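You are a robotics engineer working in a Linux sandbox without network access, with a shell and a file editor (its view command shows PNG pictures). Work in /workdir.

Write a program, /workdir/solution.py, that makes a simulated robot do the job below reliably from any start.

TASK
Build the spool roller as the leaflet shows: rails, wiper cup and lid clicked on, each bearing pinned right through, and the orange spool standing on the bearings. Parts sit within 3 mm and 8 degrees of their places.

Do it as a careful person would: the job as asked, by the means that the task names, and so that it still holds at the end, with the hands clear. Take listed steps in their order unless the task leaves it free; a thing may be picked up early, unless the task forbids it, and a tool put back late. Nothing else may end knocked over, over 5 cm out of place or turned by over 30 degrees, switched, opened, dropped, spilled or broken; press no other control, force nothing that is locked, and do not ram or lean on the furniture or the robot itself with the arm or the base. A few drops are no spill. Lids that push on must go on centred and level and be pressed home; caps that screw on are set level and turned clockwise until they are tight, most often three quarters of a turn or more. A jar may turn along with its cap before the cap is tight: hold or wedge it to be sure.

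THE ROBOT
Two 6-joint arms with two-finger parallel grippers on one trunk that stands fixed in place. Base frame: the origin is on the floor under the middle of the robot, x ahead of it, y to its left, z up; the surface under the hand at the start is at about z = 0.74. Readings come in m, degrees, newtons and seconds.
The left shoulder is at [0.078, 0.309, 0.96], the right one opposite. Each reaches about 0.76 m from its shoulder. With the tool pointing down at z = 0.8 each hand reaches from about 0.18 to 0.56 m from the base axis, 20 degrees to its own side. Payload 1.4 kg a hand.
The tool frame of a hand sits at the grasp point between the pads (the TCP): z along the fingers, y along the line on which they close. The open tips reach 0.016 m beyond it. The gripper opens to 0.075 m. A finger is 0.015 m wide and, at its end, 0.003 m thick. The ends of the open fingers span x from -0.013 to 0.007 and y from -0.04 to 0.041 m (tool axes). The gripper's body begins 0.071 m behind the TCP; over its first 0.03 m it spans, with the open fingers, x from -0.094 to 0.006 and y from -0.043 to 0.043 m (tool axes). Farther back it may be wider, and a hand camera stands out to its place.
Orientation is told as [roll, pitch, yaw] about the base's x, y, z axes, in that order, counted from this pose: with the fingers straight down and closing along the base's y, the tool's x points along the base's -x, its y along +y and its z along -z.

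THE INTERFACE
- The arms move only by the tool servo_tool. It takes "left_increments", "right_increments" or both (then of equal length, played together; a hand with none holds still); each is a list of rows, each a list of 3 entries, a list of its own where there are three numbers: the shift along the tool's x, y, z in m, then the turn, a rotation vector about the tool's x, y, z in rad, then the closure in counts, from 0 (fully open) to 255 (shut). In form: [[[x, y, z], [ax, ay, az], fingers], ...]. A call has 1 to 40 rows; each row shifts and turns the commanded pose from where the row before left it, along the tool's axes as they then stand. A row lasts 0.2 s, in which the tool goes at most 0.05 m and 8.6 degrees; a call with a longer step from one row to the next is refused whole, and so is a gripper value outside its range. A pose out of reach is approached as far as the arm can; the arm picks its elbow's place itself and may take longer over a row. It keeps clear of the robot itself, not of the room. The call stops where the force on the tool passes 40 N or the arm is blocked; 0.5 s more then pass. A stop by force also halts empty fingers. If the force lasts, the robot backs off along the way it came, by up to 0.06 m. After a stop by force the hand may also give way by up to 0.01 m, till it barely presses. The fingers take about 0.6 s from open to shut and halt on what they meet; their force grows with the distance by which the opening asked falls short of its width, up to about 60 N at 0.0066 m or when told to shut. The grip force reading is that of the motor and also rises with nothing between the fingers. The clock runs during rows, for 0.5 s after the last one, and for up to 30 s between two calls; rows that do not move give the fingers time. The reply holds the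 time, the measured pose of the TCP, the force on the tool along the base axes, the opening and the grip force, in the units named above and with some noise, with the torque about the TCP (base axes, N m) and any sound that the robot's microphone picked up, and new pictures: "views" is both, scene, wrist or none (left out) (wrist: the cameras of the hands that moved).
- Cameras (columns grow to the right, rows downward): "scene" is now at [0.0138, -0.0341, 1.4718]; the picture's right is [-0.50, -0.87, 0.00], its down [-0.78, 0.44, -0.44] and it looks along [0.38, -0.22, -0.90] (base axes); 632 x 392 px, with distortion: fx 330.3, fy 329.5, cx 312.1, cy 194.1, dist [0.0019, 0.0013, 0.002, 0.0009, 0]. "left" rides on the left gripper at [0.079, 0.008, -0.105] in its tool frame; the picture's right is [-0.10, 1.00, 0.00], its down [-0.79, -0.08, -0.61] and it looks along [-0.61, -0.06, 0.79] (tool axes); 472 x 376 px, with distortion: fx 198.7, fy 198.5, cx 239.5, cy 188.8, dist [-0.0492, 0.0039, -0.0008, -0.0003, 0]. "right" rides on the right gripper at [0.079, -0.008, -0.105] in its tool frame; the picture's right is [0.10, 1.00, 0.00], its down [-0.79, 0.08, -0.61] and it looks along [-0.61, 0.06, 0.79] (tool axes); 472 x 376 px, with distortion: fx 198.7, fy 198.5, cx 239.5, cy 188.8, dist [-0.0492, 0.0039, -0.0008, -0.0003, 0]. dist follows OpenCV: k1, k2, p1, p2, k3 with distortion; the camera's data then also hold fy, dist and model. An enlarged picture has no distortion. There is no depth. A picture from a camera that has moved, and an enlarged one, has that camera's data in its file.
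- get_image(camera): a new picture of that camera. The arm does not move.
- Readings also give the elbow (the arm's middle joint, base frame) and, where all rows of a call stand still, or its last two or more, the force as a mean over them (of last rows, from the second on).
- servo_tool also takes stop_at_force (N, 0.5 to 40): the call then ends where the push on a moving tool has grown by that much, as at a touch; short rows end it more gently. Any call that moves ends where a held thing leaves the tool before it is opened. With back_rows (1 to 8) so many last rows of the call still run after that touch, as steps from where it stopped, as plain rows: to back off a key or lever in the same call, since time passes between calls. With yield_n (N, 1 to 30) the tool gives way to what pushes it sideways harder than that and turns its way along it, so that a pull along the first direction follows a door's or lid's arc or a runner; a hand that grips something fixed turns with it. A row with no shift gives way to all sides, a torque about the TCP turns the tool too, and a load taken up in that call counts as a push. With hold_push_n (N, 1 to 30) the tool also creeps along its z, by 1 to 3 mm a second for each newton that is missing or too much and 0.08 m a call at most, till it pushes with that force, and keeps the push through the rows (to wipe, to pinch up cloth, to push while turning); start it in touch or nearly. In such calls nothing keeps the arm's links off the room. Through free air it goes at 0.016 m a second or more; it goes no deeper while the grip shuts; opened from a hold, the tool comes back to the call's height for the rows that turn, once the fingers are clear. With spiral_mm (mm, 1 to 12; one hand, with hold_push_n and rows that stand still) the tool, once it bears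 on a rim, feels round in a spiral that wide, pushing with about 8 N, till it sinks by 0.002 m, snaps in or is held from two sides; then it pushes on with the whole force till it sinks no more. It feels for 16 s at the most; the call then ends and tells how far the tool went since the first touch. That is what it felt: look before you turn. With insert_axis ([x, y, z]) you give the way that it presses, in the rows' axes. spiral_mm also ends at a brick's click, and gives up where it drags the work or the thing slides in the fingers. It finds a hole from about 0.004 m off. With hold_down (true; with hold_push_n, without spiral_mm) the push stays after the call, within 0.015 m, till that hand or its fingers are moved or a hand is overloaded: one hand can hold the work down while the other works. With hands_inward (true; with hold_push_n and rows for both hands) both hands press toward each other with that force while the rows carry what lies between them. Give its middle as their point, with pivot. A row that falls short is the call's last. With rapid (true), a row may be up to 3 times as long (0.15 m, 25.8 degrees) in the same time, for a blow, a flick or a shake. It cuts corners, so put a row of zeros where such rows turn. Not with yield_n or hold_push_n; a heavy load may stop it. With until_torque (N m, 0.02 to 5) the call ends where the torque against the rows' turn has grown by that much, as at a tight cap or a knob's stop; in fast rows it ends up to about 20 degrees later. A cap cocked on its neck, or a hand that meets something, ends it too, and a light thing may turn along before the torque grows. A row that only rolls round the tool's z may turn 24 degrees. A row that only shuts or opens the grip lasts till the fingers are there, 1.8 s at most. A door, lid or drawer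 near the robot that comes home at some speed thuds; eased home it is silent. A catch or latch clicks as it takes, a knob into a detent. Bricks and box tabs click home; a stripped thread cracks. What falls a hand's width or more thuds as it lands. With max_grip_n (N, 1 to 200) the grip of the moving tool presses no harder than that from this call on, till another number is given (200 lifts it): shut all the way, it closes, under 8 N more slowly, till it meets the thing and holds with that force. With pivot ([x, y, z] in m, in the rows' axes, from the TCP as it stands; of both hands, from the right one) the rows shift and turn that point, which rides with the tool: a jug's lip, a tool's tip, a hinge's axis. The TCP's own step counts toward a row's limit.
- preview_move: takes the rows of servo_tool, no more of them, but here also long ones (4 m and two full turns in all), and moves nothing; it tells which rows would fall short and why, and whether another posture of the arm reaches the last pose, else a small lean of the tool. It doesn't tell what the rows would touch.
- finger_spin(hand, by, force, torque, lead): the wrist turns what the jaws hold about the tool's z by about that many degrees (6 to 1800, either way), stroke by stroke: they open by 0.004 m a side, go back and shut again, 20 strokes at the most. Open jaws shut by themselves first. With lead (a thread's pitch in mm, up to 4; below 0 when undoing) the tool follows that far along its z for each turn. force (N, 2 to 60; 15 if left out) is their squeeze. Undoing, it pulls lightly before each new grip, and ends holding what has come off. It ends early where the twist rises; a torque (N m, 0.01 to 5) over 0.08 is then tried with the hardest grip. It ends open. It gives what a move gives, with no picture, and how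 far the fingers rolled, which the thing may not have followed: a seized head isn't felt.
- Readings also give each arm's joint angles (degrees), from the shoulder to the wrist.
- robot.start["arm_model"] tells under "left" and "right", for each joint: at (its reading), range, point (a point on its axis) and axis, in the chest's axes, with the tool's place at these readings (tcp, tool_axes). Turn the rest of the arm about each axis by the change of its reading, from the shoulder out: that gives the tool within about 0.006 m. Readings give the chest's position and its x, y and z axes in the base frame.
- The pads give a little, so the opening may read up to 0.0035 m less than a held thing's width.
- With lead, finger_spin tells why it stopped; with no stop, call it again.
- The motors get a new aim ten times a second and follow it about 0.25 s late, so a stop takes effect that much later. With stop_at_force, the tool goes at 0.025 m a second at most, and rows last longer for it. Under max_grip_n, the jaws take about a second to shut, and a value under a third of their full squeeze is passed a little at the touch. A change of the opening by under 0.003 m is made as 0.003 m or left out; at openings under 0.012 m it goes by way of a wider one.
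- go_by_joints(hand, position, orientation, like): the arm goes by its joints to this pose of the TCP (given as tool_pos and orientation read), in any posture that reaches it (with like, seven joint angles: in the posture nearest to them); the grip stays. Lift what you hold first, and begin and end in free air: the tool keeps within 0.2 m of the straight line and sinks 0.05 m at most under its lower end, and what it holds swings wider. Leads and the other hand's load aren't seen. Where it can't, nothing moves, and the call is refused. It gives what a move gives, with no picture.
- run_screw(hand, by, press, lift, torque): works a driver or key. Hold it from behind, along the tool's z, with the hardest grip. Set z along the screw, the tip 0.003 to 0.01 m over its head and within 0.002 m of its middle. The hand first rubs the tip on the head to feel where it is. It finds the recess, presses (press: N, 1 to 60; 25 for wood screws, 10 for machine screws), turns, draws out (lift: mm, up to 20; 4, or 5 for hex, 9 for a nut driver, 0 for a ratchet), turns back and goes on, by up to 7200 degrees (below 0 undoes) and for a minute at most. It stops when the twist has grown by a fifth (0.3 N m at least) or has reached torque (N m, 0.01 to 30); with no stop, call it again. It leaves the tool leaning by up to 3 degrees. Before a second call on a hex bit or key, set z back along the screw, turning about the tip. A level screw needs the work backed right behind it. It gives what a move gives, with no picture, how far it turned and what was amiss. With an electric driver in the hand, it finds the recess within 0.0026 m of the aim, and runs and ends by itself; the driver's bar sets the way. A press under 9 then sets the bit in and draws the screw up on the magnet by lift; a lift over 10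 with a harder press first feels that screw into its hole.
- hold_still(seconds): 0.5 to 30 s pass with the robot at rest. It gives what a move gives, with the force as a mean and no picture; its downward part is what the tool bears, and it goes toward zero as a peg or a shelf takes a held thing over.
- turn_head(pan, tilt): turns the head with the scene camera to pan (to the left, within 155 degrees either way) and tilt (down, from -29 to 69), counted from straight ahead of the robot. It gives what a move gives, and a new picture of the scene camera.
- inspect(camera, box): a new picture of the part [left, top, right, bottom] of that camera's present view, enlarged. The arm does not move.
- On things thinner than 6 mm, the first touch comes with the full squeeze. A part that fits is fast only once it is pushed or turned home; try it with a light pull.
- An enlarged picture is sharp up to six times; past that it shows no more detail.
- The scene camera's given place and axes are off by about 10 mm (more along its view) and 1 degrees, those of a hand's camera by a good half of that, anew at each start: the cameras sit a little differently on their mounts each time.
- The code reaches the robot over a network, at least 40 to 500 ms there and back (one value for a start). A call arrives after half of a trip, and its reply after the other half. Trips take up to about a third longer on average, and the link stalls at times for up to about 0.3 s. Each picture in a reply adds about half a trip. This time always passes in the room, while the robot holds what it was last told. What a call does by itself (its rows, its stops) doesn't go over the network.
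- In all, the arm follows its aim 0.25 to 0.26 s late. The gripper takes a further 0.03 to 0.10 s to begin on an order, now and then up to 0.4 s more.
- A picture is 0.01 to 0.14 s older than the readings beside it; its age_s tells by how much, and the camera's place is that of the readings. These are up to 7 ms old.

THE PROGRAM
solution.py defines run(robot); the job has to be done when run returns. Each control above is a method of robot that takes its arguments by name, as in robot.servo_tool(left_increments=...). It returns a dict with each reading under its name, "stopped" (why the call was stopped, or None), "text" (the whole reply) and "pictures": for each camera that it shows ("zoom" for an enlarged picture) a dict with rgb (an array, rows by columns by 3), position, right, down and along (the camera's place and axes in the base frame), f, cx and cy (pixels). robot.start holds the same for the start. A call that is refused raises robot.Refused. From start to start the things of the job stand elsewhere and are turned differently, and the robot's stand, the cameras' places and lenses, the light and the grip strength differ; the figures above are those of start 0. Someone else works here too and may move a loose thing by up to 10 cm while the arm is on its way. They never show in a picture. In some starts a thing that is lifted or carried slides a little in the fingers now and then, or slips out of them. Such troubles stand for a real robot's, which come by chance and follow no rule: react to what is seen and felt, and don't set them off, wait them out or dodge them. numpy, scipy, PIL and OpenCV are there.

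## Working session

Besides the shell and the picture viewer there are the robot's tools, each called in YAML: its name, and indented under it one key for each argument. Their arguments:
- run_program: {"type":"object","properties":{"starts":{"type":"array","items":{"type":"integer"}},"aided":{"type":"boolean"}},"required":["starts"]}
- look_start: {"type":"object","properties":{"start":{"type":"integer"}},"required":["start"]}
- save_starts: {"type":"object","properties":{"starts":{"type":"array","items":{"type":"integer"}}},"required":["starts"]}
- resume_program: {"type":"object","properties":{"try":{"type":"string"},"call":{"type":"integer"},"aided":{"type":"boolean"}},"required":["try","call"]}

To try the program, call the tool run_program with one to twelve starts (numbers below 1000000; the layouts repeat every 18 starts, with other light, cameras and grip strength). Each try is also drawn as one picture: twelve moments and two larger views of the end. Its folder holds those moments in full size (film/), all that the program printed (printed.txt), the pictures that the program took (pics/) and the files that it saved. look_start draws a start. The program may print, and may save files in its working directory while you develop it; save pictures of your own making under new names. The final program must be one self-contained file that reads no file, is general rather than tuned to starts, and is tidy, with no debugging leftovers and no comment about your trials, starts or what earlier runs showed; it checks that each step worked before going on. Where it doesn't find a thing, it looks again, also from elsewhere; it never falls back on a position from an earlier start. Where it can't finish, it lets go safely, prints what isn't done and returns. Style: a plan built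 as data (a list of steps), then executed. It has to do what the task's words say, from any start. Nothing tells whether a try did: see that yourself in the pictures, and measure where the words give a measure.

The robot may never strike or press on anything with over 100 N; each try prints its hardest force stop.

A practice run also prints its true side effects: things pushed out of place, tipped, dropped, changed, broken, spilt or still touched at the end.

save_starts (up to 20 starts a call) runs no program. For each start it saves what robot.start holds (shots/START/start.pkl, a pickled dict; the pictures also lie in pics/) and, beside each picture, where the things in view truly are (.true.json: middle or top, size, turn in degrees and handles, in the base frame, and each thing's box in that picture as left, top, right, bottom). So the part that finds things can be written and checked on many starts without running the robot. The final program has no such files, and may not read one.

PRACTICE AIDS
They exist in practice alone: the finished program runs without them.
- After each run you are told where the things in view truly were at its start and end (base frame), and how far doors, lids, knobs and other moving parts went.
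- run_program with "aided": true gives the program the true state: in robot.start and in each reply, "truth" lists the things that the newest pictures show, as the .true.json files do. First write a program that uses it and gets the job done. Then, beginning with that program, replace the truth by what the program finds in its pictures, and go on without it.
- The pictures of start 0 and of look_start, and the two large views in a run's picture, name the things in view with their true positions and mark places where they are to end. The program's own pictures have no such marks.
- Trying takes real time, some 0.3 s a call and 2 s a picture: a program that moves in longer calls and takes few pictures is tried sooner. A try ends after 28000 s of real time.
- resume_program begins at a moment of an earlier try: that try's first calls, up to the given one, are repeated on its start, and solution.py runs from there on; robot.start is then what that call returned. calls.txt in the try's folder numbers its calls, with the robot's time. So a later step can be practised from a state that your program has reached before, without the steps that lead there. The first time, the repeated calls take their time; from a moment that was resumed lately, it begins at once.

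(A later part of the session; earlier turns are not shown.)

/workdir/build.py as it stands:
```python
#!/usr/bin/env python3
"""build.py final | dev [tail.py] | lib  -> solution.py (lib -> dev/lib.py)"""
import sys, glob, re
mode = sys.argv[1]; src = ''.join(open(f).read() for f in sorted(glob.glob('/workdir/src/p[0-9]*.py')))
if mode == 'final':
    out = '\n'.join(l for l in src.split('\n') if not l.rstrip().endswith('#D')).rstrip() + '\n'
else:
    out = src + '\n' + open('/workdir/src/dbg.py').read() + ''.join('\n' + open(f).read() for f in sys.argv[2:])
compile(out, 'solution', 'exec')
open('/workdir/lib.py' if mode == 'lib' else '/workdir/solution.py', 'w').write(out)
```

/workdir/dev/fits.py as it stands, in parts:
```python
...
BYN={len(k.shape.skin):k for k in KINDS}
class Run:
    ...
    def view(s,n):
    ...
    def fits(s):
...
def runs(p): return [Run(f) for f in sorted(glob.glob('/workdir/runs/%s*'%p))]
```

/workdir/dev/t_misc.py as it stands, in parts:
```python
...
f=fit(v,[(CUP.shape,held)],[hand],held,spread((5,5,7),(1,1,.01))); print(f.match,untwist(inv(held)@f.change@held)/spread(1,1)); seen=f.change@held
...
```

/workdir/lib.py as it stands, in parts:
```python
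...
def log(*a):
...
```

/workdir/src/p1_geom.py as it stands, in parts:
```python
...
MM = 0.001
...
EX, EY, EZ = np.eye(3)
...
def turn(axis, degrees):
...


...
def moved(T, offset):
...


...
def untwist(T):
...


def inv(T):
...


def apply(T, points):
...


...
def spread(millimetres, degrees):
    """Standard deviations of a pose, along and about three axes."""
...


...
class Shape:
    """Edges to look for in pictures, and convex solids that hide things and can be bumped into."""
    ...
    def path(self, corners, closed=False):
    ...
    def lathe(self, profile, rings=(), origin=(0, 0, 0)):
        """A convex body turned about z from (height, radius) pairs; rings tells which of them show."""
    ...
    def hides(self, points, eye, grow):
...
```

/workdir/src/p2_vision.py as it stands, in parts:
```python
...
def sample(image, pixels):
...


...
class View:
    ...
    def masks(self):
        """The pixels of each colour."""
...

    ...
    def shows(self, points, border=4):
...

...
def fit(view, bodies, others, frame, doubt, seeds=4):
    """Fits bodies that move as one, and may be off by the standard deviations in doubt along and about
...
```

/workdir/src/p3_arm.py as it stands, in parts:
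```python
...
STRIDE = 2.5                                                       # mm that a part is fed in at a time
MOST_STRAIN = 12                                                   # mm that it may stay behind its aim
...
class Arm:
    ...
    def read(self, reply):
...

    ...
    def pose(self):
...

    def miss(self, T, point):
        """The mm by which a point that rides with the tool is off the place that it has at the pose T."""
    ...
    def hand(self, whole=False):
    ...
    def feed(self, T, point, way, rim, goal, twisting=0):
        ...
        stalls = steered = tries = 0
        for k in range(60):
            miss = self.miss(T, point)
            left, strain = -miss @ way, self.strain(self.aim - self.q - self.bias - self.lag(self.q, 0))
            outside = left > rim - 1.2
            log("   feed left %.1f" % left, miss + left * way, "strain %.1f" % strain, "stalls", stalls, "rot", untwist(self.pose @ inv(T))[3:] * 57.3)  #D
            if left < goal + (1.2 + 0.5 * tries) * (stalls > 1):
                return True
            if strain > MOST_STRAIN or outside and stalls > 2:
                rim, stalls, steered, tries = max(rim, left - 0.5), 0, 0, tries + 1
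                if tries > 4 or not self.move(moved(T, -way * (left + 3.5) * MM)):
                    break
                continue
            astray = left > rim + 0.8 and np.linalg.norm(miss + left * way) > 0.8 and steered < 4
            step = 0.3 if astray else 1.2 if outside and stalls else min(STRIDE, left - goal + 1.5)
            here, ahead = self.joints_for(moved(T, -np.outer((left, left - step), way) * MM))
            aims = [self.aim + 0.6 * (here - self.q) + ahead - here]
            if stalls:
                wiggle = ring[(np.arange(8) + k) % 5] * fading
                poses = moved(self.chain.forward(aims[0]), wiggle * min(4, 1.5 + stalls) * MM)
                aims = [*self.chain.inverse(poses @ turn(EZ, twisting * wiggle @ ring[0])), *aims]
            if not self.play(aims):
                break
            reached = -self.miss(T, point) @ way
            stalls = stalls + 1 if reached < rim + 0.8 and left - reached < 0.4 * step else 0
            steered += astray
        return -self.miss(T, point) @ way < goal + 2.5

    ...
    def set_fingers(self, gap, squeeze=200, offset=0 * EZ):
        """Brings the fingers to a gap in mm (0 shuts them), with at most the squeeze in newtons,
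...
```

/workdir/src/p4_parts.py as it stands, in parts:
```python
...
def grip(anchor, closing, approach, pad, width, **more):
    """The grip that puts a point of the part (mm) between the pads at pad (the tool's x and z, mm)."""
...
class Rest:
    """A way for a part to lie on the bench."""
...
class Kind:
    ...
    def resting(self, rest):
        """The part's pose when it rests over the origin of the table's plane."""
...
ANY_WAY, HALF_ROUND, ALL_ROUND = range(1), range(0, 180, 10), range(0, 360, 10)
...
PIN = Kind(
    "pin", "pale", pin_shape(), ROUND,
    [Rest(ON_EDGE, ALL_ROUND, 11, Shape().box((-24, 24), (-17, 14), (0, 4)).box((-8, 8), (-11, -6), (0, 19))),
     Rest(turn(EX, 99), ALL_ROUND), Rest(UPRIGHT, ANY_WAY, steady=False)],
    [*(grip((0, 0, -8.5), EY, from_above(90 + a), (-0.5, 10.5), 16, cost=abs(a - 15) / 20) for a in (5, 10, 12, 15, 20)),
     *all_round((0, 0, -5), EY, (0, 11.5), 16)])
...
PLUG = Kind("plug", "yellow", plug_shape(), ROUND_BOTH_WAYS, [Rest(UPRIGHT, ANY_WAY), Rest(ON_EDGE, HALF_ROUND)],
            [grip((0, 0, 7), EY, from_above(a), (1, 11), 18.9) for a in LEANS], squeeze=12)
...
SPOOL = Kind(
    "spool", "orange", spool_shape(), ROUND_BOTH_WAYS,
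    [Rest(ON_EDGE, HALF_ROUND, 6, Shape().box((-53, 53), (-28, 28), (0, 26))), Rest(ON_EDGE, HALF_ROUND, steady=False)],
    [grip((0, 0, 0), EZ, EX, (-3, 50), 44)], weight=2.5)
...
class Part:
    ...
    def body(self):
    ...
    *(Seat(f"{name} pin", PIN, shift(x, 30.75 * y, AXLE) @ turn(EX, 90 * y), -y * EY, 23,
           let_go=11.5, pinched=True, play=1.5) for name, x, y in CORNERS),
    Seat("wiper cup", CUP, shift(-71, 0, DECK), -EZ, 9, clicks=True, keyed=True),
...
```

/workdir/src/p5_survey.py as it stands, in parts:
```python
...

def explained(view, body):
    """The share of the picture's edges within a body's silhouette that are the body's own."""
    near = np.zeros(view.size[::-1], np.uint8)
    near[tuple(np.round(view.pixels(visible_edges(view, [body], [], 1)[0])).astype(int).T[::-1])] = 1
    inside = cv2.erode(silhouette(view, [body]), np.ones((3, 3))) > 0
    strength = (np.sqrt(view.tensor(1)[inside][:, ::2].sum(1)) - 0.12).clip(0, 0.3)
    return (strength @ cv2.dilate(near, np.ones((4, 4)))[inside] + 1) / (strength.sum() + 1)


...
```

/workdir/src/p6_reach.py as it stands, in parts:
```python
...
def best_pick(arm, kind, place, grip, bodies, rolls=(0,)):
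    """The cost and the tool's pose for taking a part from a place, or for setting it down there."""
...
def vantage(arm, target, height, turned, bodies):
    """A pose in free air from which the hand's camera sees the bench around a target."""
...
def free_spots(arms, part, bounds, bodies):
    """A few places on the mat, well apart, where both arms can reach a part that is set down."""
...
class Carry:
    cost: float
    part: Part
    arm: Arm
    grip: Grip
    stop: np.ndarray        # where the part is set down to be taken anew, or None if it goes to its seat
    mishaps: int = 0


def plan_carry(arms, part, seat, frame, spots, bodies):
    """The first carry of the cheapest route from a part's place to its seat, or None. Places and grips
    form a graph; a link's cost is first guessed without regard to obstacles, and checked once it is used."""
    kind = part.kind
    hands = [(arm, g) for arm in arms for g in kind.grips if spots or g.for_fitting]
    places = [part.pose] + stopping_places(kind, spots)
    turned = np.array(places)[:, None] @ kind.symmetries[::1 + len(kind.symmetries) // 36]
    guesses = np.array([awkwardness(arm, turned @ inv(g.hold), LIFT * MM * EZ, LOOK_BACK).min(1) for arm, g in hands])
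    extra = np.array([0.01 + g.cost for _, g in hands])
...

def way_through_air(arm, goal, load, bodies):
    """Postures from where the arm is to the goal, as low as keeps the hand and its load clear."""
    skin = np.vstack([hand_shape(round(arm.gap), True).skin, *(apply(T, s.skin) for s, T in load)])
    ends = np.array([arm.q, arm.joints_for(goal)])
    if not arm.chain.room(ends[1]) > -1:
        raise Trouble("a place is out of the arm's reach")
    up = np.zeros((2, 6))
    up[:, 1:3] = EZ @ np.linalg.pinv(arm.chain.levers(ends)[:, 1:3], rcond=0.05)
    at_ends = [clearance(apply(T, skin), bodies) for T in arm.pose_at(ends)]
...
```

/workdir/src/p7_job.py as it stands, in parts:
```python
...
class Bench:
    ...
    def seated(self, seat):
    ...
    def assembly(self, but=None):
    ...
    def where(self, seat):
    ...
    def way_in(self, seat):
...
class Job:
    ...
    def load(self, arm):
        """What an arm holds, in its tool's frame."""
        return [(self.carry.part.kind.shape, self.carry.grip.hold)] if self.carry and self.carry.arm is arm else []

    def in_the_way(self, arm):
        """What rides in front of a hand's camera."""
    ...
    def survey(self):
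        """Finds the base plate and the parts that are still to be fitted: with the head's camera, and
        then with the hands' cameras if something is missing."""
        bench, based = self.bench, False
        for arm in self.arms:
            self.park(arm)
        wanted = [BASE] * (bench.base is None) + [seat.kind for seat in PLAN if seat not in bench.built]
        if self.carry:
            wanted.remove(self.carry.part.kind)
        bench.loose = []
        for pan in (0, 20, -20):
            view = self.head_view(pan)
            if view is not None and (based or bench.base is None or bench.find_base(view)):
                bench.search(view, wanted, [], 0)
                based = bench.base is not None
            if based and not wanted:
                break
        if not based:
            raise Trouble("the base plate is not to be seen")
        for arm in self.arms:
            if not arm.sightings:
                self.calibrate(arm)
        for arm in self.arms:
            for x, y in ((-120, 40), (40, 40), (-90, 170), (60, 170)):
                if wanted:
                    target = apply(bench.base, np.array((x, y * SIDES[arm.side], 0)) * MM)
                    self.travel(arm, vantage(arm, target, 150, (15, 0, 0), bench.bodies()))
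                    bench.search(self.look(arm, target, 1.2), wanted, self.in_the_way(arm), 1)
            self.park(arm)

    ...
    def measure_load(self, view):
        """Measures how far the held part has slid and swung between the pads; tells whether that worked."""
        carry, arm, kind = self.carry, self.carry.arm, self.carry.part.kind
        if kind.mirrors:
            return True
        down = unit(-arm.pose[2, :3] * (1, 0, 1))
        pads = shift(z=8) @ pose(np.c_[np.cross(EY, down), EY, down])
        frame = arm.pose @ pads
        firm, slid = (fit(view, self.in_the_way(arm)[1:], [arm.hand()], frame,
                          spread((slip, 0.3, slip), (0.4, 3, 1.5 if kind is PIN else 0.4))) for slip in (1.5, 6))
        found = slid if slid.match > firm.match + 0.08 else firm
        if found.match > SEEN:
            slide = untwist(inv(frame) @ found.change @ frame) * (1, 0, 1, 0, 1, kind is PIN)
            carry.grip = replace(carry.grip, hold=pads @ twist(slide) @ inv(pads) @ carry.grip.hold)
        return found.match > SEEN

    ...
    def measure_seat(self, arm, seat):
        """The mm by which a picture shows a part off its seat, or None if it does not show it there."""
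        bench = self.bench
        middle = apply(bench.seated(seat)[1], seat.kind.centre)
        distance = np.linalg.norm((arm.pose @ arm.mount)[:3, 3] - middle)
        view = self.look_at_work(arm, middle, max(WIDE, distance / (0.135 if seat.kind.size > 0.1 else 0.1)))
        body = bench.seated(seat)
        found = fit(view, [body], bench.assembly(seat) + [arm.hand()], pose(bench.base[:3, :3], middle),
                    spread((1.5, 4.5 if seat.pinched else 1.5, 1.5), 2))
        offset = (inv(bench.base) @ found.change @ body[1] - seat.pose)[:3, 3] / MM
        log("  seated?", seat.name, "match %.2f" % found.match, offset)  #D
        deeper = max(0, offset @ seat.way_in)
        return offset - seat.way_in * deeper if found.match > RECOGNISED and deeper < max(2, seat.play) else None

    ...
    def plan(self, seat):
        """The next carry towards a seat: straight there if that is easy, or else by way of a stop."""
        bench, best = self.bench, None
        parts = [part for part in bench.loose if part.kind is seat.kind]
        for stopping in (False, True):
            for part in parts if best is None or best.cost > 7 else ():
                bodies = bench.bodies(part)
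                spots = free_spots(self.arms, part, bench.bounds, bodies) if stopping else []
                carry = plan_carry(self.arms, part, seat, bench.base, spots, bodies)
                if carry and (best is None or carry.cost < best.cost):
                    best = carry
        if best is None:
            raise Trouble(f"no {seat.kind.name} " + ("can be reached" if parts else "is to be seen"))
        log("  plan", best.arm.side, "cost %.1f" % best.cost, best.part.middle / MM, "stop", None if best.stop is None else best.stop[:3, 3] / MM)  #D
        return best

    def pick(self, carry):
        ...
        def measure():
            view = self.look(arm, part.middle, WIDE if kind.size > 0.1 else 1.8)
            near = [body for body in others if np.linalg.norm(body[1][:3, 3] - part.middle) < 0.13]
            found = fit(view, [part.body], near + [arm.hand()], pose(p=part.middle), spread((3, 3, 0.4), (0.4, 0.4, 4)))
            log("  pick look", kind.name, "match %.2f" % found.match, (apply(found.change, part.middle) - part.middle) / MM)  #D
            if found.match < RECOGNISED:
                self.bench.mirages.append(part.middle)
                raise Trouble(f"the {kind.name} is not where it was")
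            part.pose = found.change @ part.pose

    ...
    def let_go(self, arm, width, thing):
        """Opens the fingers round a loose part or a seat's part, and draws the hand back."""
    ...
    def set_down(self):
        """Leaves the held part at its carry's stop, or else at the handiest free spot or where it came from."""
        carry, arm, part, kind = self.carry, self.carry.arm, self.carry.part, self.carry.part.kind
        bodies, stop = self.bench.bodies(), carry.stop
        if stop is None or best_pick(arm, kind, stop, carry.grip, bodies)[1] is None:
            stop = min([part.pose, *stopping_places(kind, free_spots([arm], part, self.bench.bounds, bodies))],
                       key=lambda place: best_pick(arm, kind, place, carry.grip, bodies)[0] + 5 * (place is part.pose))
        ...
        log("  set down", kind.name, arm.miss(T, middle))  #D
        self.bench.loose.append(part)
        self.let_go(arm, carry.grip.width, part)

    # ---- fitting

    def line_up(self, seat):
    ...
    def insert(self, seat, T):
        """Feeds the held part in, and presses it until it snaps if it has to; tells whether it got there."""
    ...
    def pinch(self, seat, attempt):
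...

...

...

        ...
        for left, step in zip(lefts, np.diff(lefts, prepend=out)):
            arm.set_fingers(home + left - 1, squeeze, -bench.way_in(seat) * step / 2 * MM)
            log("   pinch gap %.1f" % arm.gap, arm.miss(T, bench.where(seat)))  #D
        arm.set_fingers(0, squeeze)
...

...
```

```bash
cd /workdir && python3 - <<'E'
def sub(path, old, new):
    s=open(path).read(); assert s.count(old)==1,(path,old,s.count(old)); open(path,'w').write(s.replace(old,new))
J='src/p7_job.py'; A='src/p3_arm.py'; P='src/p4_parts.py'; R='src/p6_reach.py'; S='src/p5_survey.py'
sub(S,'''def explained(view, body):''','''def fit_part(view, kind, T, others, frame, doubt):
    """Fits a part near the pose T; a fit that does not lie on the part's colour is no match."""
    found = fit(view, [(kind.shape, T)], others, frame, doubt)
    T = found.change @ T
    points = apply(T, kind.shape.skin)
    points = points[view.shows(points)]
    for shape, place in [(kind.shape, T), *others]:
        points = points[~shape.hides(apply(inv(place), points), apply(inv(place), view.eye), -0.15 * MM)]
    if not len(points):
        return replace(found, match=0.0)
    pixels, mask = view.pixels(points), view.masks["grey" if kind.colour == "pale" else kind.colour]
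    share = sample(mask.astype(np.float32), 0.75 * pixels + 0.25 * pixels.mean(0)).mean()
    log("   colour %.2f" % share)  #D
    return found if share > 0.3 else replace(found, match=0.0)


def explained(view, body):''')
sub(J,'''        """What an arm holds, in its tool's frame."""
        return [(self.carry.part.kind.shape, self.carry.grip.hold)] if self.carry and self.carry.arm is arm else []
''','''        """What an arm holds, in its tool's frame; a soft part is as narrow as the fingers leave it."""
        carry = self.carry
        if carry is None or carry.arm is not arm:
            return []
        squashed = np.diag([1, np.clip((arm.gap + 1.4) / carry.grip.width, 0.5, 1), 1, 1])
        return [(carry.part.kind.shape, squashed @ carry.grip.hold)]
''')
sub(J,'''        firm, slid = (fit(view, self.in_the_way(arm)[1:], [arm.hand()], frame,
                          spread((slip, 0.3, slip), (0.4, 3, 1.5 if kind is PIN else 0.4))) for slip in (1.5, 6))
''','''        hand, (_, held) = self.in_the_way(arm)
        turns = (0.4, 3, 1.5 if kind is PIN else 0.4)
        firm, slid = (fit_part(view, kind, held, [hand], frame, spread((mm, 0.3, mm), turns)) for mm in (1.5, 6))
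''')
sub(J,'''        body = bench.seated(seat)
        found = fit(view, [body], bench.assembly(seat) + [arm.hand()], pose(bench.base[:3, :3], middle),
                    spread((1.5, 4.5 if seat.pinched else 1.5, 1.5), 2))
        offset = (inv(bench.base) @ found.change @ body[1] - seat.pose)[:3, 3] / MM
''','''        T = bench.seated(seat)[1]
        found = fit_part(view, seat.kind, T, bench.assembly(seat) + [arm.hand()], pose(bench.base[:3, :3], middle),
                         spread((1.5, 4.5 if seat.pinched else 1.5, 1.5), 2))
        offset = (inv(bench.base) @ found.change @ T - seat.pose)[:3, 3] / MM
''')
sub(J,'''            found = fit(view, [part.body], near + [arm.hand()], pose(p=part.middle), spread((3, 3, 0.4), (0.4, 0.4, 4)))
''','''            found = fit_part(view, kind, part.pose, near + [arm.hand()], pose(p=part.middle),
                             spread((3, 3, 0.4), (0.4, 0.4, 4)))
''')
# feed
sub(A,'if strain > MOST_STRAIN or outside and stalls > 2:','if strain > MOST_STRAIN or stalls > (2 if outside else 6):')
sub(A,'''            step = 0.3 if astray else 1.2 if outside and stalls else min(STRIDE, left - goal + 1.5)
''','''            step = 1.2 if outside and stalls else min(STRIDE, left - goal + 1.5)
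            if astray or stalls and strain > 0.6 * MOST_STRAIN:
                step = 0.3
''')
sub(A,'left - reached < 0.4 * step else 0','left - reached < (0.8 if stalls else 0.4 * step) else 0')
sub(P,'let_go=11.5, pinched','let_go=9, pinched')
sub(J,'''            arm.set_fingers(home + left - 1, squeeze, -bench.way_in(seat) * step / 2 * MM)
''','''            risen = arm.miss(T, bench.where(seat)) * EZ
            arm.set_fingers(home + left - 1, squeeze, -(bench.way_in(seat) * step + risen) / 2 * MM)
''')
sub(J,'''vantage(arm, target, 150, (15, 0, 0), bench.bodies()))''','''vantage(arm, target, 150 + 50 * (SPOOL in wanted), (15, 0, 0), bench.bodies()))''')
# toppling
sub(R,'''    mishaps: int = 0
''','''    topples: bool = False   # it is left leaning there, to fall over
    mishaps: int = 0
''')
sub(R,'''def way_through_air(''','''def plan_toppling(arms, part, spots, bodies):
    """For a part that no grip can turn far enough: the cheapest carry that leaves it leaning, or None."""
    kind, carries = part.kind, []
    leaning = kind.resting(Rest(turn(EX, 65) @ pose(part.pose[:3, :3]), ANY_WAY))
    stops = [moved(turn(EZ, yaw) @ leaning, spot) for spot in spots[:3] for yaw in range(0, 360, 45)]
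    for arm, g in product(arms, kind.grips):
        cost = best_pick(arm, kind, part.pose, g, bodies)[0]
        for stop in stops if np.isfinite(cost) else ():
            carries.append(Carry(cost + best_pick(arm, kind, stop, g, bodies)[0], part, arm, g, stop, True))
    return cheapest_carry(carries)


def way_through_air(''')
sub(R,'''def plan_carry(''','''def cheapest_carry(carries):
    return min((c for c in carries if c and np.isfinite(c.cost)), key=lambda carry: carry.cost, default=None)


def plan_carry(''')
sub(J,'''        bench, best = self.bench, None
        parts = [part for part in bench.loose if part.kind is seat.kind]
        for stopping in (False, True):
            for part in parts if best is None or best.cost > 7 else ():
                bodies = bench.bodies(part)
                spots = free_spots(self.arms, part, bench.bounds, bodies) if stopping else []
                carry = plan_carry(self.arms, part, seat, bench.base, spots, bodies)
                if carry and (best is None or carry.cost < best.cost):
                    best = carry
        if best is None:
''','''        bench, arms = self.bench, self.arms
        parts = [(part, bench.bodies(part)) for part in bench.loose if part.kind is seat.kind]
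        best = cheapest_carry(plan_carry(arms, part, seat, bench.base, [], bodies) for part, bodies in parts)
        if best is None or best.cost > 7:
            options = [(part, free_spots(arms, part, bench.bounds, bodies), bodies) for part, bodies in parts]
            best = cheapest_carry([best, *(plan_carry(arms, part, seat, bench.base, spots, bodies)
                                           for part, spots, bodies in options)])
            best = best or cheapest_carry(plan_toppling(arms, *option) for option in options)
        if best is None:
''')
sub(J,'''        self.bench.loose.append(part)
        self.let_go(arm, carry.grip.width, part)
''','''        self.bench.loose.append(part)
        self.let_go(arm, carry.grip.width, part)
        if carry.topples:
            self.survey()
''')
E
python3 build.py lib; cat > /tmp/t.py <<'E'
import sys; sys.path.insert(0,'/workdir/dev')
from fits import *
BYN[len(Shape().lathe([(-13, 8.4), (-12, 9.45), (12, 9.45), (13, 8.4)], (0, 3)).skin)]=PLUG
o={}
for r in runs('032'):
    for d in r.fits():
        if d['kind'] is PLUG and d['what'] in('pick','seat'):
            v=r.view(d['n']); v.T=d['T']; f=fit_part(v,PLUG,d['bodies'][0][1],d['others'],d['frame'],d['doubt']); x=untwist(inv(d['frame'])@f.change@d['frame'])/spread(1,1)
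            o.setdefault(d['what'],[]).append('%s:%.2f>%.2f(%.1f,%.1f,%.1f)'%(r.name,d['match'],f.match,*x[:3]))
for k in o: print(k,*o[k])
E
python3 /tmp/t.py; cat dev/t_find.py | head -40; cat dev/t_misc.py | head -40
```

```text
pick 253:0.66>0.86(-0.4,-0.5,-0.0) 255:0.72>0.88(-0.2,-0.4,-0.0) 259:0.80>0.78(-0.3,-0.4,0.0) 260:0.64>0.79(-0.1,0.1,0.0) 263:0.77>0.75(-0.4,0.2,-0.0) 264:0.73>0.77(-0.2,-0.2,-0.0) 265:0.74>0.75(-0.1,0.2,-0.0) 266:0.74>0.82(-0.2,-0.3,-0.0) 267:0.73>0.90(-0.3,-0.5,-0.0) 268:0.77>0.84(-0.2,-0.2,0.0)
seat 253:0.68>0.75(-0.7,0.5,-0.3) 255:0.65>0.76(0.0,-0.5,-0.2) 259:0.80>0.68(-0.6,-0.6,0.1) 260:0.62>0.75(0.0,0.4,-0.3) 263:0.72>0.69(-0.8,-0.1,-0.1) 264:0.68>0.70(0.1,0.1,-0.1) 265:0.63>0.77(-0.5,0.3,-0.3) 266:0.97>0.00(0.8,-0.3,-0.2) 267:0.42>0.64(-0.9,-0.9,-0.9) 267:0.49>0.57(-0.1,0.0,-0.0) 267:0.40>0.46(-0.1,0.2,-0.1) 267:0.50>0.46(0.1,-0.2,-0.2) 268:0.74>0.71(-0.4,0.4,-0.2)
import sys; sys.path.insert(0,'/workdir/dev')
from data import *
import lib
ALL=[BASE]+[s.kind for s in PLAN]
ims=[]
for f in (FOLDERS if len(sys.argv)<2 else [FOLDERS[int(k)] for k in sys.argv[1:]]):
    t=time.time(); o,v=bench_view(Replay(f),0); L=layout(f); log('#####',L)
    T=locate_on_mat(v,np.zeros(2),0.04); T[:2,3]=v.T[:2,3]; o.T=v.T=T; B=mat_bounds(v)
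    leaf=find_leaflet(o,B); t1=time.time()
    finds=find_parts(v,ALL,[leaf],B+[(-.025,-.1),(.03,.15)],[])
    tr=truth(L); base=[x for x in finds if x.part.kind is BASE]
    off=np.r_[base[0].part.pose[:2,3]-BASES[L],0] if base else np.zeros(3); out=[]
    for x in finds:
        c=[np.array(t_['centre']) for t_ in tr if x.part.kind.name in t_['name']]; e=min(c,key=lambda c:np.linalg.norm(c+off-x.part.middle))+off-x.part.middle
        out.append('%s %.2f %.0f%s'%(x.part.kind.name[:3],x.score,np.linalg.norm(e)/MM,'h' if x.holders else ''))
    print(L,len(finds),'%.0f+%.0fs'%(t1-t,time.time()-t1),'|'.join(out))
    pickle.dump(([(x.part.kind.name,moved(x.part.pose,-off),[moved(T,-off) for s,T in x.holders]) for x in finds],moved(leaf[1],-off)),open("/workdir/dev/found_%d.pkl"%L,"wb"))
    im=overlay(v,[x.part.body for x in finds],[]); im=overlay(v,[leaf],[],im,(255,0,255))
    for x in finds:
        for s,T in x.holders:
            for h in s.hulls: cv2.polylines(im,[cv2.convexHull(v.pixels(apply(T,h)).astype(np.int32))],True,(0,255,255))
    ims.append(im)
cv2.imwrite('/tmp/m.png',ims[0])
import sys; sys.path.insert(0,'/workdir/dev')
from t_plan import *
for L in (0,1,2,4,5,8,9,11,12):
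    arms,parts,fixed,base,bounds=world(L); bodies=[p.body for p in parts]+fixed; out=[]
    for arm in arms:
        for height, turned in ((160, (10, 0, 10)), (120, (8, -10, -35)), (110, (25, 10, 45))):
            T=vantage(arm,base[:3,3],height,turned,bodies); out.append('%.0f'%arm.chain.room(arm.joints_for(T)))
        for x, y in ((-120, 40), (40, 40), (-90, 170), (60, 170)):
            T=vantage(arm,apply(base,np.array((x,y*SIDES[arm.side],0))*MM),150,(15,0,0),bodies); out.append('%.0f/%.0f'%(arm.chain.room(arm.joints_for(T)),(T[2,3]-TABLE)/MM))
    left=[p.body for p in parts if p.kind in (SPOOL,LID,PLUG)]+fixed
    out.append('pinch')
    for seat in PLAN[6:10]:
        c,T=best_pinch(arms[int(seat.side<0)],seat,base,13,left+[(s.kind.shape,base@s.pose) for s in PLAN[:10] if s is not seat]); out.append('%.1f'%c+('' if T is None else '/%.0f'%angle(T[:3,2],-EZ)))
    built=[(s.kind.shape,base@s.pose) for s in PLAN[:10]]; out.append('meet')
    for h in (0,1):
        for g in (CUP.grips[0],CUP.grips[4]):
            try:
                a,b=meeting(arms[h],arms[1-h],g.hold,np.array((max(bounds[0,0]+.08,.34),0,TABLE)),left+built); cam=b@arms[1-h].mount; cup=a@g.hold
                d=cam[:3,3]-cup[:3,3]; out.append('h%.0f d%.0f ob%.0f off%.0f gap%.0f'%((cup[2,3]-TABLE)/MM,np.linalg.norm(d)/MM,angle(d,-cup[:3,2]),angle(-d,cam[:3,2]),clearance(apply(b,hand_shape(75,True).skin),[(hand_shape(30,True),a),(CUP.shape,cup)])/MM))
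            except Trouble as e: out.append('none')
    print(L,' '.join(out))
import lib
d=pickle.load(open('/workdir/runs/023_start14/v/011.pkl','rb')); v=View(d['picture']); v.T=d['T']
held=pose(p=(0.38,0.1,1.0))@turn(EZ,-90)@turn(EY,-80)@FINGERS_DOWN; hand=(hand_shape(29),held); held=held@CUP.grips[0].hold
f=fit(v,[(CUP.shape,held)],[hand],held,spread((5,5,7),(1,1,.01))); print(f.match,untwist(inv(held)@f.change@held)/spread(1,1)); seen=f.change@held
socket, poses = socket_shape(), seen @ turn(EZ, range(0, 90, 2))
support = edge_support(v, apply(poses, socket.points), socket.tangents @ np.swapaxes(poses[:, :3, :3], 1, 2), 3); print(support)
seen=poses[support.argmax()]; f2=fit(v,[(socket,seen)],[],seen,spread((.4,.4,.01),(.01,.01,2))); print(f2.match,f2.count,untwist(inv(seen)@f2.change@seen)/spread(1,1))
cv2.imwrite('/tmp/m.png',cv2.resize(overlay(v,[(socket,f2.change@seen)],[],overlay(v,[(CUP.shape,f.change@held)],[hand]),(255,0,255)),None,fx=2,fy=2))
```

```bash
cd /workdir && ls && wc -l src/*.py && python3 build.py final && python3 dev/lint.py
```

```text
build.py
dev
lib.py
log.txt
mont.py
pics
runs
shots
solution.py
src
src_028
src_031
start0
v
    49 src/dbg.py
   293 src/p1_geom.py
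   291 src/p2_vision.py
   361 src/p3_arm.py
   173 src/p4_parts.py
   168 src/p5_survey.py
   233 src/p6_reach.py
   567 src/p7_job.py
  2135 total
unused local origin in lathe
unused local gap in on_both_fingers
unused local corners in on_both_fingers
unused local side in on_both_fingers
unused local nearest in masks
unused local joints in learn
unused local poses in learn
unused local anchor in all_round
unused local closing in all_round
unused local pad in all_round
unused local width in all_round
unused local view in find_leaflet
unused local lit_above in stamp
unused local breadth in find_parts
unused local T in drawing_back
unused local length in drawing_back
unused local kind in stopping_places
unused local turned in plan_carry
unused local leaning in plan_toppling
unused local patience in search
unused local view in calibrate
unused globals []
unknown attrs {'append': 487}
unused attrs []
long lines [1031, 1759]
```

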